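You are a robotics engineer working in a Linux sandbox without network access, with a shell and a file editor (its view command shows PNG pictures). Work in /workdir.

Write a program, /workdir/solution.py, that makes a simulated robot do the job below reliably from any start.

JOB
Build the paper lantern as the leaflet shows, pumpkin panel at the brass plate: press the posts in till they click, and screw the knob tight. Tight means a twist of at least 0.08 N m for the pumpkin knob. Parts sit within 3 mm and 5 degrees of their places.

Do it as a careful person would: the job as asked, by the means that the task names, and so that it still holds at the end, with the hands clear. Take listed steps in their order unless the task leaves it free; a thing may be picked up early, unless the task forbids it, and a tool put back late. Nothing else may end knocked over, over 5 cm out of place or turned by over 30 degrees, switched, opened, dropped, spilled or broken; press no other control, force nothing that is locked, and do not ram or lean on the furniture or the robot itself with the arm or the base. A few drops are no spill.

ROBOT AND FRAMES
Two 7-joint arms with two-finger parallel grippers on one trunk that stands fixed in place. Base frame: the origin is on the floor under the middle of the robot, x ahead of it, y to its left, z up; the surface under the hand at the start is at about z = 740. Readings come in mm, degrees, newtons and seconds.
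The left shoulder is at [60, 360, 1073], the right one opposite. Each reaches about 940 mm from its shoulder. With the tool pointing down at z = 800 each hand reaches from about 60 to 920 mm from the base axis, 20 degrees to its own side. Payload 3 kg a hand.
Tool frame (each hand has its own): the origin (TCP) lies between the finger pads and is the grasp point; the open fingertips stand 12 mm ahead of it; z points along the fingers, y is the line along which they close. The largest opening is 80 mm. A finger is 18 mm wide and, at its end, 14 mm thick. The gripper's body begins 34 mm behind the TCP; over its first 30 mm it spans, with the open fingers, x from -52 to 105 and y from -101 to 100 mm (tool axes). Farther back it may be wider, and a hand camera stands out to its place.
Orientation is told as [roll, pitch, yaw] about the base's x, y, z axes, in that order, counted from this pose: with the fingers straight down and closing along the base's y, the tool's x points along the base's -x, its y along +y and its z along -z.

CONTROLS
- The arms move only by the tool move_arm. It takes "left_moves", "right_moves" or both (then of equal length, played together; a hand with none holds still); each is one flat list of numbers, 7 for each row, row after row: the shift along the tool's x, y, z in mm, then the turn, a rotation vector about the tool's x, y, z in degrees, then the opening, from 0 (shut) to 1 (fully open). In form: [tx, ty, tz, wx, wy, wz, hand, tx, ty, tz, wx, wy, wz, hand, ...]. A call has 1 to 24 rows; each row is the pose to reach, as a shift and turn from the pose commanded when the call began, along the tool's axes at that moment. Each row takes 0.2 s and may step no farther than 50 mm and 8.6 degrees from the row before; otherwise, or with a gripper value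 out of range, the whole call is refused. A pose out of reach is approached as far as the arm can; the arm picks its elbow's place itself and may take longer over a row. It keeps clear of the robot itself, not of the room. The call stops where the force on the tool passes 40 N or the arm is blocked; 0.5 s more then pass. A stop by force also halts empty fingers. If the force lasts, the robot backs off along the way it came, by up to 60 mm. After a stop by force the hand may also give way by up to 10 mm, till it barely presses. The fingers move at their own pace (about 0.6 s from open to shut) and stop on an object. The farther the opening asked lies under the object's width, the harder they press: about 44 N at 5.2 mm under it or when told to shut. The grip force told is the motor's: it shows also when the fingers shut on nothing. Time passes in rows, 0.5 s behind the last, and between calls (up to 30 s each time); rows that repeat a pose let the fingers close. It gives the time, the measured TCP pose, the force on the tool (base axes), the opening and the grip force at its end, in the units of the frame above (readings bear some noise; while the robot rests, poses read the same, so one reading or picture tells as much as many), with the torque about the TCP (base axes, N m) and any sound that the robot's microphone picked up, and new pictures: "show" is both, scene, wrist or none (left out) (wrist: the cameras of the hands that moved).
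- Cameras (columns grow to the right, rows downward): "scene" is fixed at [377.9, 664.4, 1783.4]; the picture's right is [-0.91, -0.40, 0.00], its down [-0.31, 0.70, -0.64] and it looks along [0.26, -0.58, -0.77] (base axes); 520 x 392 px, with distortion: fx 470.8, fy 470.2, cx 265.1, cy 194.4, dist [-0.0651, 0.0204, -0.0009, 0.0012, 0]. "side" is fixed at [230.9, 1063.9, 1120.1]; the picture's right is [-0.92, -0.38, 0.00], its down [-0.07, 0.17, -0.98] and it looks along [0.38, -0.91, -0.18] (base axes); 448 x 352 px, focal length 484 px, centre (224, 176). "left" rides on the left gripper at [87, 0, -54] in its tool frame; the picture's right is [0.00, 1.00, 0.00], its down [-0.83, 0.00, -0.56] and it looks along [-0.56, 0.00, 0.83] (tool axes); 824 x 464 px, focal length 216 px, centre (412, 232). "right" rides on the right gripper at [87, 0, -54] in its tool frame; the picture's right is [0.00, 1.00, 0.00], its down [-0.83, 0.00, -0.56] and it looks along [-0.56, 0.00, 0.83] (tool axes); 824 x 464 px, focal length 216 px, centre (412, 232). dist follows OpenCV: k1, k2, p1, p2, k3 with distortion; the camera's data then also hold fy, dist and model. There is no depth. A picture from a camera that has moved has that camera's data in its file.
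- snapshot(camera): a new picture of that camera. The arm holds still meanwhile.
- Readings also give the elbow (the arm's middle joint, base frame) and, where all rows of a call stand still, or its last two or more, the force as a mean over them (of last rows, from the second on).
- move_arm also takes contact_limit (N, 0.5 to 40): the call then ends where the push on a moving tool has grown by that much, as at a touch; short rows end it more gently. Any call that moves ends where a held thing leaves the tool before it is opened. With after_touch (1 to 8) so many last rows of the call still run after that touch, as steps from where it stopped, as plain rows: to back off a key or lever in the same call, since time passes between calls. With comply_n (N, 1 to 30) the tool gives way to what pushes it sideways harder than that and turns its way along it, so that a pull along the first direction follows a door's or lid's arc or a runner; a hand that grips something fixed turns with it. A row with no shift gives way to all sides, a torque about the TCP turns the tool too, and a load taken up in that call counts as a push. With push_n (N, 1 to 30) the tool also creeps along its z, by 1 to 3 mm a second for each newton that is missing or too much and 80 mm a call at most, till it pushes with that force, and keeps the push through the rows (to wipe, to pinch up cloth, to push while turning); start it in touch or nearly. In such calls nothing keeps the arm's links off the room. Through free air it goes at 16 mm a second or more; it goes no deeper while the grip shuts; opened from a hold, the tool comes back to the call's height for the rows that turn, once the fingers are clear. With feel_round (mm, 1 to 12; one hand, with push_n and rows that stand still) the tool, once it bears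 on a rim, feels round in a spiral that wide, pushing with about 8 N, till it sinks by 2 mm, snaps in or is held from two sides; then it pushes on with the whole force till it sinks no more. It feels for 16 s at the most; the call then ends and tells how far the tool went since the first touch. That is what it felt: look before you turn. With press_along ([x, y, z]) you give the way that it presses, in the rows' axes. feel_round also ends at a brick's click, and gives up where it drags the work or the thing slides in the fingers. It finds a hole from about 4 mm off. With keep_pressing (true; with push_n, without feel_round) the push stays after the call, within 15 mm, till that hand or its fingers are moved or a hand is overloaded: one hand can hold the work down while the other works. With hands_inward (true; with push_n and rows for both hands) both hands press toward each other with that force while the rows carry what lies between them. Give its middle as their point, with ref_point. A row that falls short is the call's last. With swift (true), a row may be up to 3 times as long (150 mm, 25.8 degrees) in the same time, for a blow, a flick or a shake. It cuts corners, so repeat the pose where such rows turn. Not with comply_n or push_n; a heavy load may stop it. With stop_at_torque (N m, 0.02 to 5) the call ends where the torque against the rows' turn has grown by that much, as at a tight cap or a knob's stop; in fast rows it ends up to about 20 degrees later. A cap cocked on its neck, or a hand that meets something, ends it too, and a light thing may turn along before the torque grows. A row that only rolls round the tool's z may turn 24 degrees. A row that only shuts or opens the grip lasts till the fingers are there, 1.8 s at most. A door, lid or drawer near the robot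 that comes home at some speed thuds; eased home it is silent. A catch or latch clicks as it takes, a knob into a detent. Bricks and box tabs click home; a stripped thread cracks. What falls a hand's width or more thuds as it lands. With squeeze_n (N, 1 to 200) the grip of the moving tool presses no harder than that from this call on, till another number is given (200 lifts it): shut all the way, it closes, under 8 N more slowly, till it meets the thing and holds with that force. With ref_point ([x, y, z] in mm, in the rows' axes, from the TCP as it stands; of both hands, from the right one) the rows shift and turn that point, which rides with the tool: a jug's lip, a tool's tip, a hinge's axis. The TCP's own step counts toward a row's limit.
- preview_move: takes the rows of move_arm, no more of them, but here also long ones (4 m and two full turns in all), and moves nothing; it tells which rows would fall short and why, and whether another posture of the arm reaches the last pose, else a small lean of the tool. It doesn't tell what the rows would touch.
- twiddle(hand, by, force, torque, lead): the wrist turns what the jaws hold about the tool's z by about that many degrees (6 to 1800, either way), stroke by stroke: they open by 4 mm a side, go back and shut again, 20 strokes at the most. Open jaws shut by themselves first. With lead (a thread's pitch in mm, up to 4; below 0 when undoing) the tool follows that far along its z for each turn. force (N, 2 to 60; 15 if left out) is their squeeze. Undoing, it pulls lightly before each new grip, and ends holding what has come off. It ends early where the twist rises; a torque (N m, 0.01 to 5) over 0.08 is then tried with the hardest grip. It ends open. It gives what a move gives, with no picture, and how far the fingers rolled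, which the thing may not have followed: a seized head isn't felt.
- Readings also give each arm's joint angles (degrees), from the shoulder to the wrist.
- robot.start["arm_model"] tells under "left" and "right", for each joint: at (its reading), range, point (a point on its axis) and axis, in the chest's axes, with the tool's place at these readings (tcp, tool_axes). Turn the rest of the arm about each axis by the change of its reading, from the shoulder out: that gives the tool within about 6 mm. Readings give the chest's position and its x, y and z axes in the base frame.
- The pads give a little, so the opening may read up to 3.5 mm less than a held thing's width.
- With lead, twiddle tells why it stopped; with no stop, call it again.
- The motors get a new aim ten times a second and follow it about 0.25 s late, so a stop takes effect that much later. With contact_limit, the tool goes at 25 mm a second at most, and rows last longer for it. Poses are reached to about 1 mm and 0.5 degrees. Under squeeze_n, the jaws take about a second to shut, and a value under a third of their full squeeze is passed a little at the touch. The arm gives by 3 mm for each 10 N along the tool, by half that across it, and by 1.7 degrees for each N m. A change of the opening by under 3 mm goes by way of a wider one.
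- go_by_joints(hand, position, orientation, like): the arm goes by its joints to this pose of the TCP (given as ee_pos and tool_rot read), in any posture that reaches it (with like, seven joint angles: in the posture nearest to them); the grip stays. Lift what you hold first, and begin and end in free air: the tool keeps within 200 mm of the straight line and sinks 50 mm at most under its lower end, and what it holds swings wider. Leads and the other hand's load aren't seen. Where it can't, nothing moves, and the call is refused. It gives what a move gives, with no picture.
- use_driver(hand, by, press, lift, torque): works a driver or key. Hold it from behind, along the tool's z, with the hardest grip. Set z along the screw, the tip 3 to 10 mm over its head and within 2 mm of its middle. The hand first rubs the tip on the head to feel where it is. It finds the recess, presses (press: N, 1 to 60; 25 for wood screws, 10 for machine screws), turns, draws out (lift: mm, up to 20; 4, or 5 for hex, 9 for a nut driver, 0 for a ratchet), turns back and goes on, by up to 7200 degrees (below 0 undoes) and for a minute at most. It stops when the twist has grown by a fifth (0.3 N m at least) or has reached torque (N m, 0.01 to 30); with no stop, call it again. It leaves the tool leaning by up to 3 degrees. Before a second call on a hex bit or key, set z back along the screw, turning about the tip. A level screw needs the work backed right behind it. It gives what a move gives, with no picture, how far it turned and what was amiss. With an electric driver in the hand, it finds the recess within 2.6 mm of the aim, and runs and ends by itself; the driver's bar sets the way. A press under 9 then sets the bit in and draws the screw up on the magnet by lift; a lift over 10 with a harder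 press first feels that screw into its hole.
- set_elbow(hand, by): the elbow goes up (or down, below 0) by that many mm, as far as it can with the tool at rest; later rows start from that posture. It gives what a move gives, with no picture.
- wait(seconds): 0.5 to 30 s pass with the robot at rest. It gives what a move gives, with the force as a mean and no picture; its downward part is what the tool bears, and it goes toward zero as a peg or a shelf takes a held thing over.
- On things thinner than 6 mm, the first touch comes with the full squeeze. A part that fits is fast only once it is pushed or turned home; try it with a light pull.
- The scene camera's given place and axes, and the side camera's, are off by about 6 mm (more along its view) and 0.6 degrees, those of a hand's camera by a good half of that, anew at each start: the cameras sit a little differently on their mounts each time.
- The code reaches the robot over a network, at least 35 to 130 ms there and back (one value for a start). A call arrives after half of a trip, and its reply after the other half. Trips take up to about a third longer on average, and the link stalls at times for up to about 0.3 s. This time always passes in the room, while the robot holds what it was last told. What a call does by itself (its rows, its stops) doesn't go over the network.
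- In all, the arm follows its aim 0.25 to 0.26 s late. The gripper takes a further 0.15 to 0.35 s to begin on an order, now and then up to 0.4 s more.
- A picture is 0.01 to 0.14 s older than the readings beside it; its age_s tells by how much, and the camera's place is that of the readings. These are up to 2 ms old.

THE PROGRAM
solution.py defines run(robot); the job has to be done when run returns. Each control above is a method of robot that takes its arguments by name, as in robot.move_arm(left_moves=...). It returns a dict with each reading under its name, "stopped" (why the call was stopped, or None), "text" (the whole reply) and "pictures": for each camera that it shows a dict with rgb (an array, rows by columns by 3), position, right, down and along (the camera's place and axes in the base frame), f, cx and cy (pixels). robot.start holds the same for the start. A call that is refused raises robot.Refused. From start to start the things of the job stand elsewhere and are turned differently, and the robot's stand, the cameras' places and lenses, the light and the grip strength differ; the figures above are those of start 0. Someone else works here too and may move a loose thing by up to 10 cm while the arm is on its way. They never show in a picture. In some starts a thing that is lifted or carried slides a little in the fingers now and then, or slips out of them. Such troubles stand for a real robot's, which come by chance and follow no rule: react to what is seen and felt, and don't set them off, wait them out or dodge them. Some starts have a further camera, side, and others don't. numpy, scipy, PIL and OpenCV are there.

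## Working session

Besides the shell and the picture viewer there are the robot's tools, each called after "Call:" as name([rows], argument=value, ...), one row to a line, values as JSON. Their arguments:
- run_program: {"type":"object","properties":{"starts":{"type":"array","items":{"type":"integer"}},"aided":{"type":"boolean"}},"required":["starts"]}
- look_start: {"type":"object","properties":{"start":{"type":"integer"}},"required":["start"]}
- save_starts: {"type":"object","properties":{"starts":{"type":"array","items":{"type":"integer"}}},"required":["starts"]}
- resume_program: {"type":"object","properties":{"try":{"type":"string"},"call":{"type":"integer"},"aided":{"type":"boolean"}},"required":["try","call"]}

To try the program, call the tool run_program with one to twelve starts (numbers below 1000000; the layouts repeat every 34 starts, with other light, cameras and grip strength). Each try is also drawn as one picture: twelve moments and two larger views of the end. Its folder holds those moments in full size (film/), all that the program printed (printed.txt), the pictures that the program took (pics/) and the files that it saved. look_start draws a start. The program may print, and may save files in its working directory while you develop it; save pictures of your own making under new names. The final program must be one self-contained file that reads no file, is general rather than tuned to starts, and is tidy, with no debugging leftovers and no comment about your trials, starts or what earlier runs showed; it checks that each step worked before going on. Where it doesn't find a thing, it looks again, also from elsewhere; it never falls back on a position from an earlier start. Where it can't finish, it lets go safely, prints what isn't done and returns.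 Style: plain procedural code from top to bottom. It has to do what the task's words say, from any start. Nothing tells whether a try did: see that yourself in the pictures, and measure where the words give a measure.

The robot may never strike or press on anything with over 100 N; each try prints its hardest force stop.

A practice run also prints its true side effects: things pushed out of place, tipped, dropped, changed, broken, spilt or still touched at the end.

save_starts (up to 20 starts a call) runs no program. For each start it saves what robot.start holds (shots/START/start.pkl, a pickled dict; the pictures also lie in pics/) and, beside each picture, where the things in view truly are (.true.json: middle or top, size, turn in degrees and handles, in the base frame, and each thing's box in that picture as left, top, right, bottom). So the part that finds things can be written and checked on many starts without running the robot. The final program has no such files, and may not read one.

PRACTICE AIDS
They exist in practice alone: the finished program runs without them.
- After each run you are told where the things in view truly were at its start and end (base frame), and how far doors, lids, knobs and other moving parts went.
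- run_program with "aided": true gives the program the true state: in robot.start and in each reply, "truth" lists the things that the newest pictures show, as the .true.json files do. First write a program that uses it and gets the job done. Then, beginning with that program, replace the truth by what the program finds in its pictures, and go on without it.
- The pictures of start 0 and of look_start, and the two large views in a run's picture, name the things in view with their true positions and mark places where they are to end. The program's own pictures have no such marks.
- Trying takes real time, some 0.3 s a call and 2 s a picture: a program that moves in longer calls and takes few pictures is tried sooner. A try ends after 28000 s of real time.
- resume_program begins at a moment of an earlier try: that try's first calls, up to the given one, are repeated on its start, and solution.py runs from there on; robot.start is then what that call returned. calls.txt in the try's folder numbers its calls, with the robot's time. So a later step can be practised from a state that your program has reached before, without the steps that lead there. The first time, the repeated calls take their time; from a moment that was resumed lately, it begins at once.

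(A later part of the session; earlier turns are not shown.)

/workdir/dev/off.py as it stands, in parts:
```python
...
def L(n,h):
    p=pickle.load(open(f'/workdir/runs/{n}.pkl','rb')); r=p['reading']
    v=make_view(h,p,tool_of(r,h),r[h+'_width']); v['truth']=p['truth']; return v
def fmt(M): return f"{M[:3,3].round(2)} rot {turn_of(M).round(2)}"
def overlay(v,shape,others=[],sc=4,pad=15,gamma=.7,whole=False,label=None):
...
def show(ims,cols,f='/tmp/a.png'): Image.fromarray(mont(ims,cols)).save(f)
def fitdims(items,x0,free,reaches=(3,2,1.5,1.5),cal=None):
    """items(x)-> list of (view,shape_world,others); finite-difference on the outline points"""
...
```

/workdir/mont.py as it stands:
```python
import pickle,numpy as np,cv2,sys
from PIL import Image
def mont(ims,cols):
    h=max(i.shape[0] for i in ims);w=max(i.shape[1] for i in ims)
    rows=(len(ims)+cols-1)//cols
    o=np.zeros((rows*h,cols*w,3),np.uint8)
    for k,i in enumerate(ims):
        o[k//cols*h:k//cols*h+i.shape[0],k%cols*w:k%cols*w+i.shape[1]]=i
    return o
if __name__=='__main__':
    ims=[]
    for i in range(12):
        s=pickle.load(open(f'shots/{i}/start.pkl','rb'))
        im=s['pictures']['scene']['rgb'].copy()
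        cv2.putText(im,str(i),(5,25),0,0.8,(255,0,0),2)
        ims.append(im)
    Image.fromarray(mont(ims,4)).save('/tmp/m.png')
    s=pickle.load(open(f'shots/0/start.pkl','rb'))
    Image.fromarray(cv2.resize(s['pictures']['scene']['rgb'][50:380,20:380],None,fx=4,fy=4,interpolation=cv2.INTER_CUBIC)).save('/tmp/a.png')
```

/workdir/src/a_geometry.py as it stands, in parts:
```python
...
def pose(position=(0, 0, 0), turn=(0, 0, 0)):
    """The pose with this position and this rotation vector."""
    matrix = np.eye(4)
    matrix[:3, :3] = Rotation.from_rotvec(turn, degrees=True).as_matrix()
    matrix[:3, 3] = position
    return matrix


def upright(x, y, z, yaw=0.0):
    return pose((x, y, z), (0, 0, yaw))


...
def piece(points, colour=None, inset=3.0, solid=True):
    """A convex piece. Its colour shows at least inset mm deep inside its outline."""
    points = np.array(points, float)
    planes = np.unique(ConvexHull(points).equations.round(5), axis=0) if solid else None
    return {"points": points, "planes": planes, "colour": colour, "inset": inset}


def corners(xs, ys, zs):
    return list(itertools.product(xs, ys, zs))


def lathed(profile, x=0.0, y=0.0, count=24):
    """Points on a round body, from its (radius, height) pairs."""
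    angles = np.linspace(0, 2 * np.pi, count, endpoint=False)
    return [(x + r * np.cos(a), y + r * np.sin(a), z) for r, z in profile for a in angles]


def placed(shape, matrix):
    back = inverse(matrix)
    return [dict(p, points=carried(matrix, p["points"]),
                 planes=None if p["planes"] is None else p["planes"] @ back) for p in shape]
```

View /tmp/a.png

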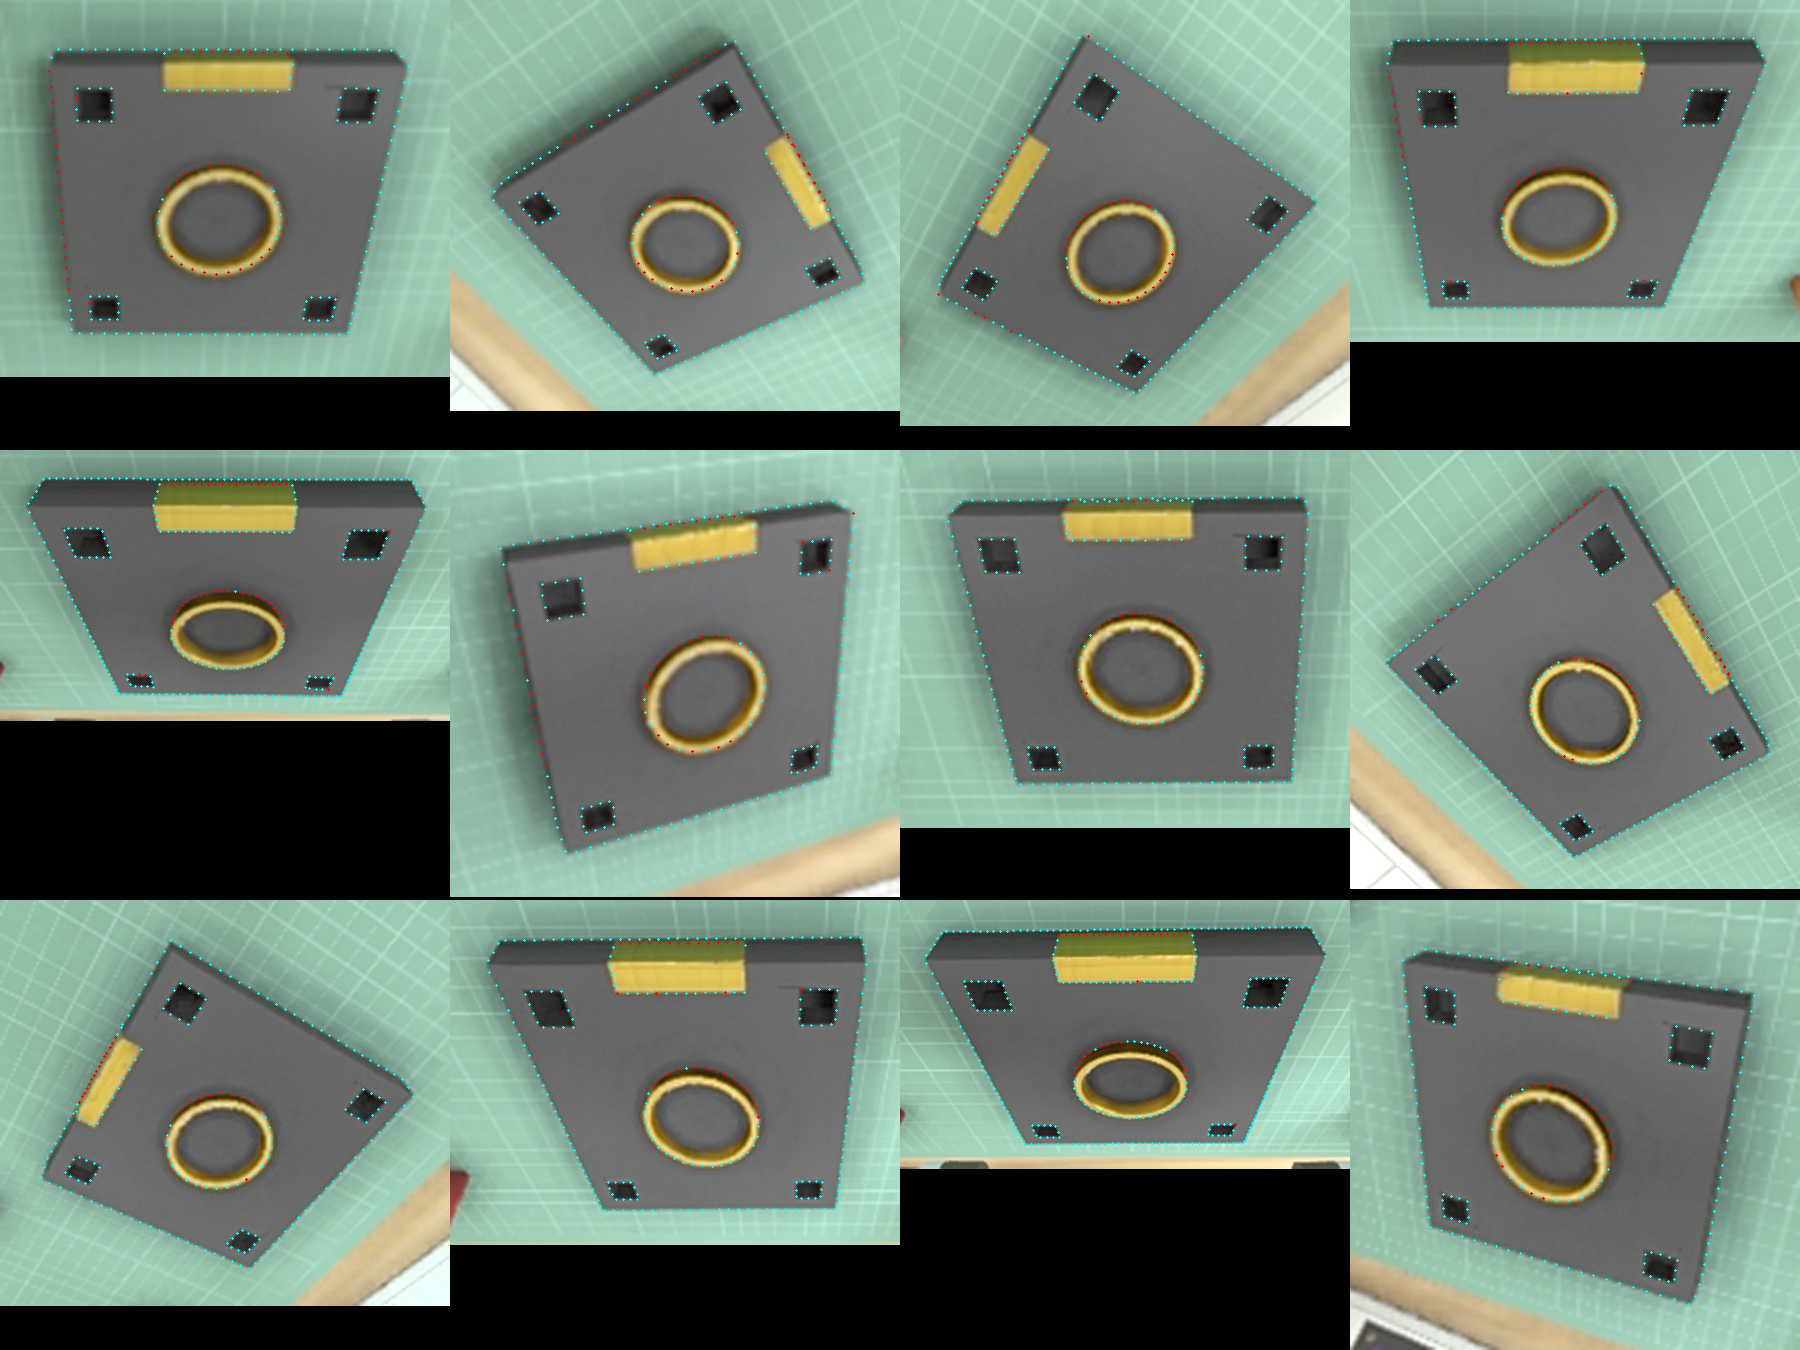

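```bash
cd /workdir/dev; cat > t2.py <<'EOF'
from off import *
mounts.update(pickle.load(open('/tmp/mounts0.pkl','rb')))
def foot(x):
    return ([piece(lathed([(x['ro'], x['zr'])],count=36), "brass", 1.5, solid=False),
         piece(corners((-x['h'], x['h']), (-x['h'], x['h']), (x['zb'], 16)), "dark", 4.0),
         piece(corners((x['p0'], x['p1']), (-x['pw'], x['pw']), (16,)), "brass", solid=False)]
        + [piece(corners((a - x['s'], a + x['s']), (b - x['s'], b + x['s']), (16,)), "hole", 0, solid=False) for a, b in SOCKETS])
ims=[]
for h,c in (('right',(789.94,-5.2,0)),('left',(794.93,-4.8,.52))):
    vs=[L(f'004_start0/cal_{h}{k}',h) for k in range(8)]
    def items(x):
        mounts[h]=m0@pose([x['c0'],x['c1'],x['c2']],[x['c3'],x['c4'],x['c5']])
        s=placed(foot(x),upright(x['x'],x['y'],746,x['a'])); return [(v,s,[]) for v in vs]
    m0=mounts[h]
    x=dict(ro=23.8,zr=22,h=62,zb=0,p0=-62.5,p1=-52.5,pw=22,s=6.35,x=c[0],y=c[1],a=c[2],**{f'c{i}':0 for i in range(6)})
    x=fitdims(items,x,list(x)); print(fmt(inverse(CAMERA_MOUNT)@mounts[h]))
pickle.dump(mounts,open('/tmp/mounts1.pkl','wb'))
def post(x):
    return [piece(corners((-x['w'], x['w']), (-x['w'], x['w']), (x['z0'], x['z1'])), "dark", 3.0),
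        piece(lathed([(x['r'], x['z1']), (x['r'], x['z2']), (x['r2'], x['z3'])], count=12), "brass", 2.0)]
P=dict(w=9,z0=10,z1=120,r=3,z2=124,r2=1.3,z3=128)
import glob
vs=[L(f'003_start0/post{k}','left') for k in range(4)]+[L(f'004_start0/cal_left{k}','left') for k in (0,3,5)]+[L(f'004_start0/cal_right{k}','right') for k in (0,5)]
def items(x):
    s=sum([placed(post(x),upright(x['x'],x['y']+62*k,748)) for k in range(4)],[]); return [(v,s,[]) for v in vs]
x=dict(P,x=690,y=149); x=fitdims(items,x,list(x))
ims+=[overlay(v,s,sc=580) for v,s,_ in items(x)[:4]]
vs=[L('006_start0/after3','left'),L('006_start0/tea0','right'),L('006_start0/tea2','right'),L('006_start0/tea4','right')]
def items(x):
    o=[]
    for i,v in enumerate(vs):
        F=upright(x[f'x{i}'],x[f'y{i}'],746,x[f'a{i}'])
        o.append((v,placed(FOOT[1:2],F)+sum([placed(post(x),F@upright(a*x['k'],b*x['k'],6)) for a,b in SOCKETS],[]),[]))
    return o
x=dict(P,k=1.0)
for i,v in enumerate(vs):
    t=[t for t in v['truth'] if 'foot' in t['name']][0]; x.update({f'x{i}':t['centre'][0],f'y{i}':t['centre'][1],f'a{i}':t['yaw']+90})
print(x)
x=fitdims(items,x,[k for k in x if k not in('z0',)])
ims+=[overlay(v,s,sc=580) for v,s,_ in items(x)]
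show(ims,3)
EOF
python3 t2.py
```

```text
n 1631 med 0.161 inl 0.95 {'ro': 24.48, 'zr': 21.87, 'h': 61.97, 'zb': 0.12, 'p0': -62.75, 'p1': -52.69, 'pw': 22.18, 's': 6.27, 'x': 789.9, 'y': -5.26, 'a': 0.05, 'c0': -0.16, 'c1': -0.02, 'c2': 0.06, 'c3': -0.0, 'c4': 0.03, 'c5': -0.02}
[-1.35 -1.34 -2.59] rot [ 0.23 -0.46 -0.23]
n 1779 med 0.129 inl 0.98 {'ro': 24.31, 'zr': 21.9, 'h': 61.97, 'zb': 0.08, 'p0': -62.75, 'p1': -52.78, 'pw': 22.07, 's': 6.39, 'x': 794.94, 'y': -4.77, 'a': 0.54, 'c0': 0.02, 'c1': -0.06, 'c2': 0.07, 'c3': -0.02, 'c4': 0.01, 'c5': -0.02}
[-0.1   1.47  5.49] rot [ 0.01 -0.06  0.05]
n 1837 med 0.175 inl 0.82 {'w': 8.84, 'z0': 9.83, 'z1': 118.58, 'r': 2.76, 'z2': 125.02, 'r2': 1.44, 'z3': 127.37, 'x': 690.05, 'y': 148.65}
{'w': 9, 'z0': 10, 'z1': 120, 'r': 3, 'z2': 124, 'r2': 1.3, 'z3': 128, 'k': 1.0, 'x0': 695.0, 'y0': 16.0, 'a0': 0.0, 'x1': 695.0, 'y1': 16.0, 'a1': 0.0, 'x2': 695.0, 'y2': 16.0, 'a2': 0.0, 'x3': 695.0, 'y3': 16.0, 'a3': 0.0}
n 788 med 0.159 inl 0.92 {'w': 8.77, 'z1': 118.36, 'r': 2.58, 'z2': 124.6, 'r2': 1.9, 'z3': 126.6, 'k': 1.0, 'x0': 695.57, 'y0': 16.21, 'a0': 0.22, 'x1': 695.5, 'y1': 16.78, 'a1': 0.39, 'x2': 694.96, 'y2': 16.78, 'a2': 0.3, 'x3': 695.14, 'y3': 16.37, 'a3': 0.24}
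```

View /tmp/a.png

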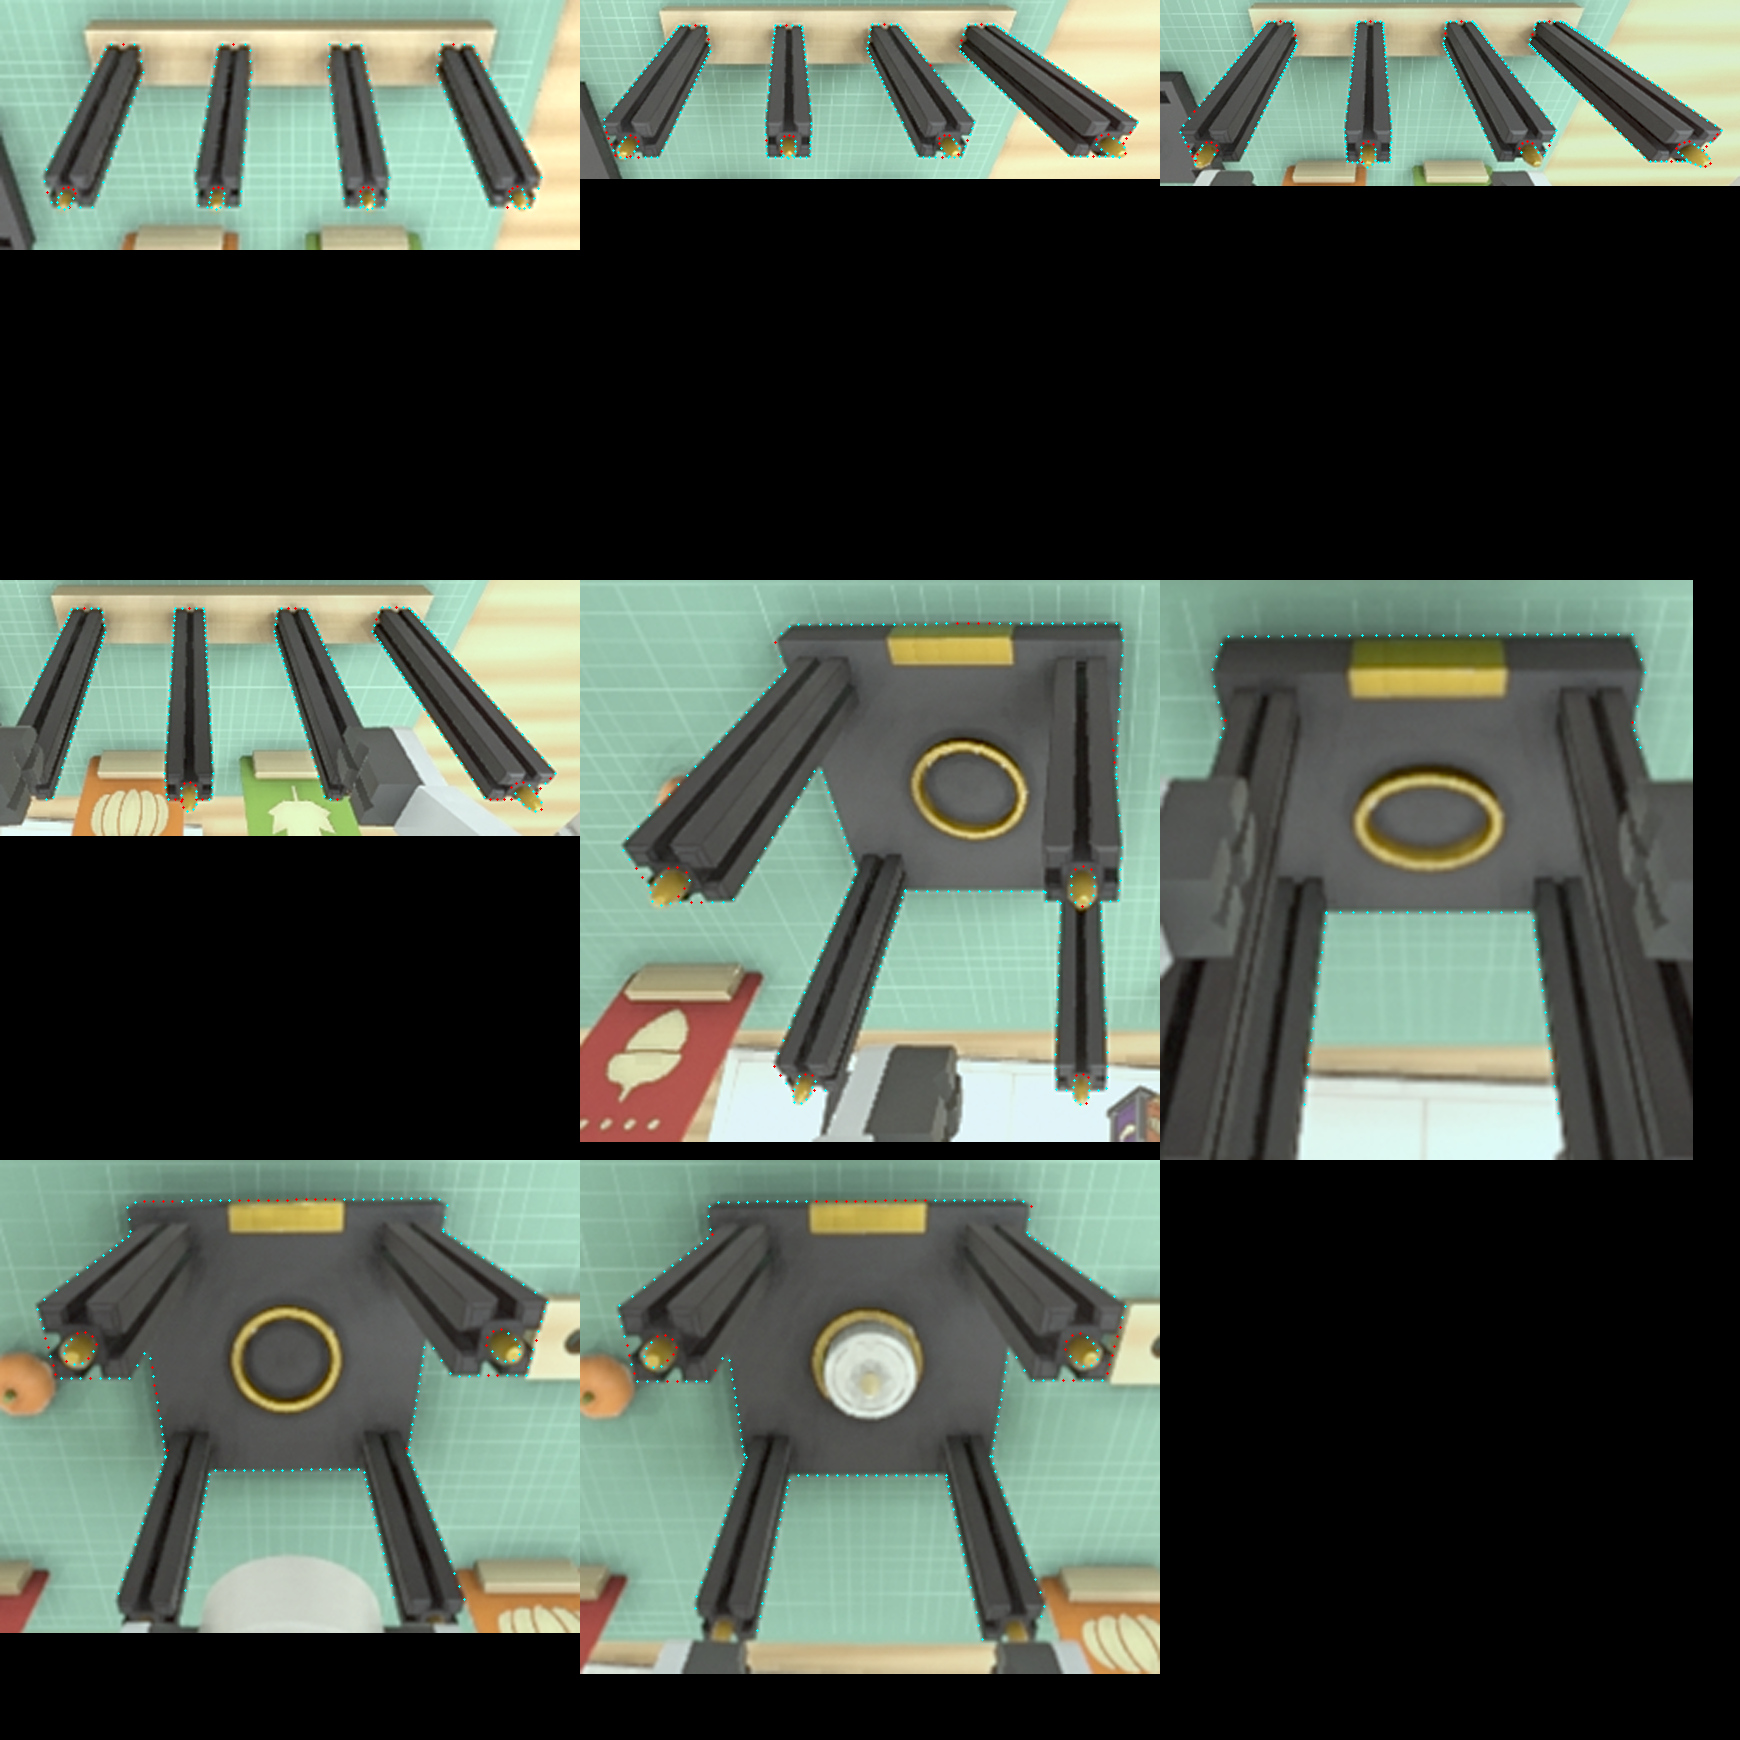

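```bash
cd /workdir/dev; cat > t3.py <<'EOF'
from off import *
mounts.update(pickle.load(open('/tmp/mounts1.pkl','rb')))
CONTRAST['wood']=(1.0,-0.6,-0.2)
ims=[]
def panel(x,c):
    return [piece(corners((-x['t'], x['t']), (-x['w'], x['w']), (x['c'], x['h'])) + corners((-x['t'], x['t']), (x['c2']-x['w'], x['w']-x['c2']), (0,)),c),
            piece(corners((-x['hx'],x['hx']),(-x['hy'],x['hy']),(0,x['hz'])),'wood' if x.get('wood') else None)]
P=dict(t=1.5,w=41.5,c=3,c2=3,h=108,hx=7,hy=30,hz=20)
vl=[L(f'003_start0/panel{k}','left') for k in range(2)]+[L(f'004_start0/cal_left{k}','left') for k in (0,2,3,4)]+[L('006_start0/leaf0','left')]
vr=[L(f'004_start0/cal_right{k}','right') for k in (0,1,3,4)]+[L('003_start0/'+n,'right') for n in ('knob0','roof0')]
for c,y,vs in (('orange',165,vl),('green',295,vl),('red',-175,vr),('purple',-305,vr)):
    def items(x):
        s=placed(panel(x,c),upright(x['x'],x['y'],746)); return [(v,s,[]) for v in vs]
    x=dict(P,x=845,y=y); x=fitdims(items,x,['t','w','c','c2','h','x','y'])
    x['wood']=1
    ims+=[overlay(v,s,sc=440) for v,s,_ in items(x)[:2]]
def tea(x): return [piece(lathed([(x['r'], 0), (x['r'], x['h'])],count=32), "white", 4.0),piece(lathed([(2, 17), (4, 26), (0.5, 37)], count=8))]
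vs=[L('003_start0/tea0','right'),L('003_start0/tea1','right'),L('006_start0/tea0','right'),L('006_start0/tea1','right'),L('004_start0/cal_right1','right')]
def items(x):
    s=placed(tea(x),upright(x['x'],x['y'],740)); return [(v,s,[]) for v in vs]
x=dict(r=19,h=17,x=578,y=15); x=fitdims(items,x,list(x)); ims+=[overlay(v,s,sc=440) for v,s,_ in items(x)[:4]]
def knob(x): return [piece(lathed([(x['r']*np.cos(a), x['z']+x['h']*np.sin(a)) for a in np.radians(range(-75, 90, 15))], count=20),"orange", 4.0),piece(lathed([(2.5, 20), (2, 28)], count=6))]
vs=[L('003_start0/knob0','right'),L('003_start0/knob1','right'),L('007_start0/knob0','right'),L('007_start0/knob1','right'),L('004_start0/cal_right4','right'),L('004_start0/cal_right3','right')]
def items(x):
    s=placed(knob(x),upright(x['x'],x['y'],746)); return [(v,s,[]) for v in vs]
x=dict(r=14.2,h=10.5,z=10.5,x=710,y=-111); x=fitdims(items,x,list(x)); ims+=[overlay(v,s,sc=440) for v,s,_ in items(x)[:4]]
def roof(x): return [piece(corners((-x['p'], x['p']), (-x['p'], x['p']), (x['zp'],)), "purple", 4.0,solid=False),
         piece(corners((-x['w'], x['w']), (-x['w'], x['w']), (0, x['t'])), "dark", 4.0),
         piece(corners((-x['b'], x['b']), (-x['b'], x['b']), (x['b0'], x['b1'])),'dark'),
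         piece(lathed([(x['r'], x['b1']), (x['r'], 49), (2, x['top'])], count=12), "brass", 0)]
vs=[L('003_start0/roof0','right'),L('003_start0/roof1','right'),L('007_start0/roof0','right'),L('007_start0/roof1','right'),L('003_start0/knob0','right')]
def items(x):
    s=placed(roof(x),upright(x['x'],x['y'],746,x['a'])); return [(v,s,[]) for v in vs]
x=dict(p=40,zp=4,w=62,t=4,b=16.5,b0=21,b1=39,r=3,top=51,x=734,y=-306,a=-30); x=fitdims(items,x,list(x)); ims+=[overlay(v,s,sc=440) for v,s,_ in items(x)[:4]]
show(ims,4)
EOF
python3 t3.py
```

```text
n 518 med 0.147 inl 0.91 {'t': 1.37, 'w': 41.23, 'c': 3.07, 'c2': 4.01, 'h': 108.02, 'x': 844.8, 'y': 164.39}
n 464 med 0.128 inl 0.87 {'t': 1.45, 'w': 41.03, 'c': 2.15, 'c2': 4.65, 'h': 108.27, 'x': 844.95, 'y': 294.57}
n 395 med 0.133 inl 0.95 {'t': 1.77, 'w': 40.66, 'c': 3.97, 'c2': 3.44, 'h': 108.26, 'x': 844.66, 'y': -174.87}
n 300 med 0.16 inl 0.77 {'t': 1.36, 'w': 40.87, 'c': 4.18, 'c2': 5.74, 'h': 108.69, 'x': 844.5, 'y': -304.61}
n 166 med 0.315 inl 0.75 {'r': 18.93, 'h': 17.8, 'x': 578.35, 'y': 15.8}
n 217 med 0.354 inl 0.75 {'r': 14.77, 'h': 14.1, 'z': 11.33, 'x': 709.69, 'y': -111.11}
n 1074 med 0.218 inl 0.78 {'p': 40.06, 'zp': 5.73, 'w': 61.47, 't': 5.6, 'b': 16.55, 'b0': 21.0, 'b1': 41.94, 'r': 2.91, 'top': 51.23, 'x': 733.83, 'y': -305.86, 'a': -29.54}
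```

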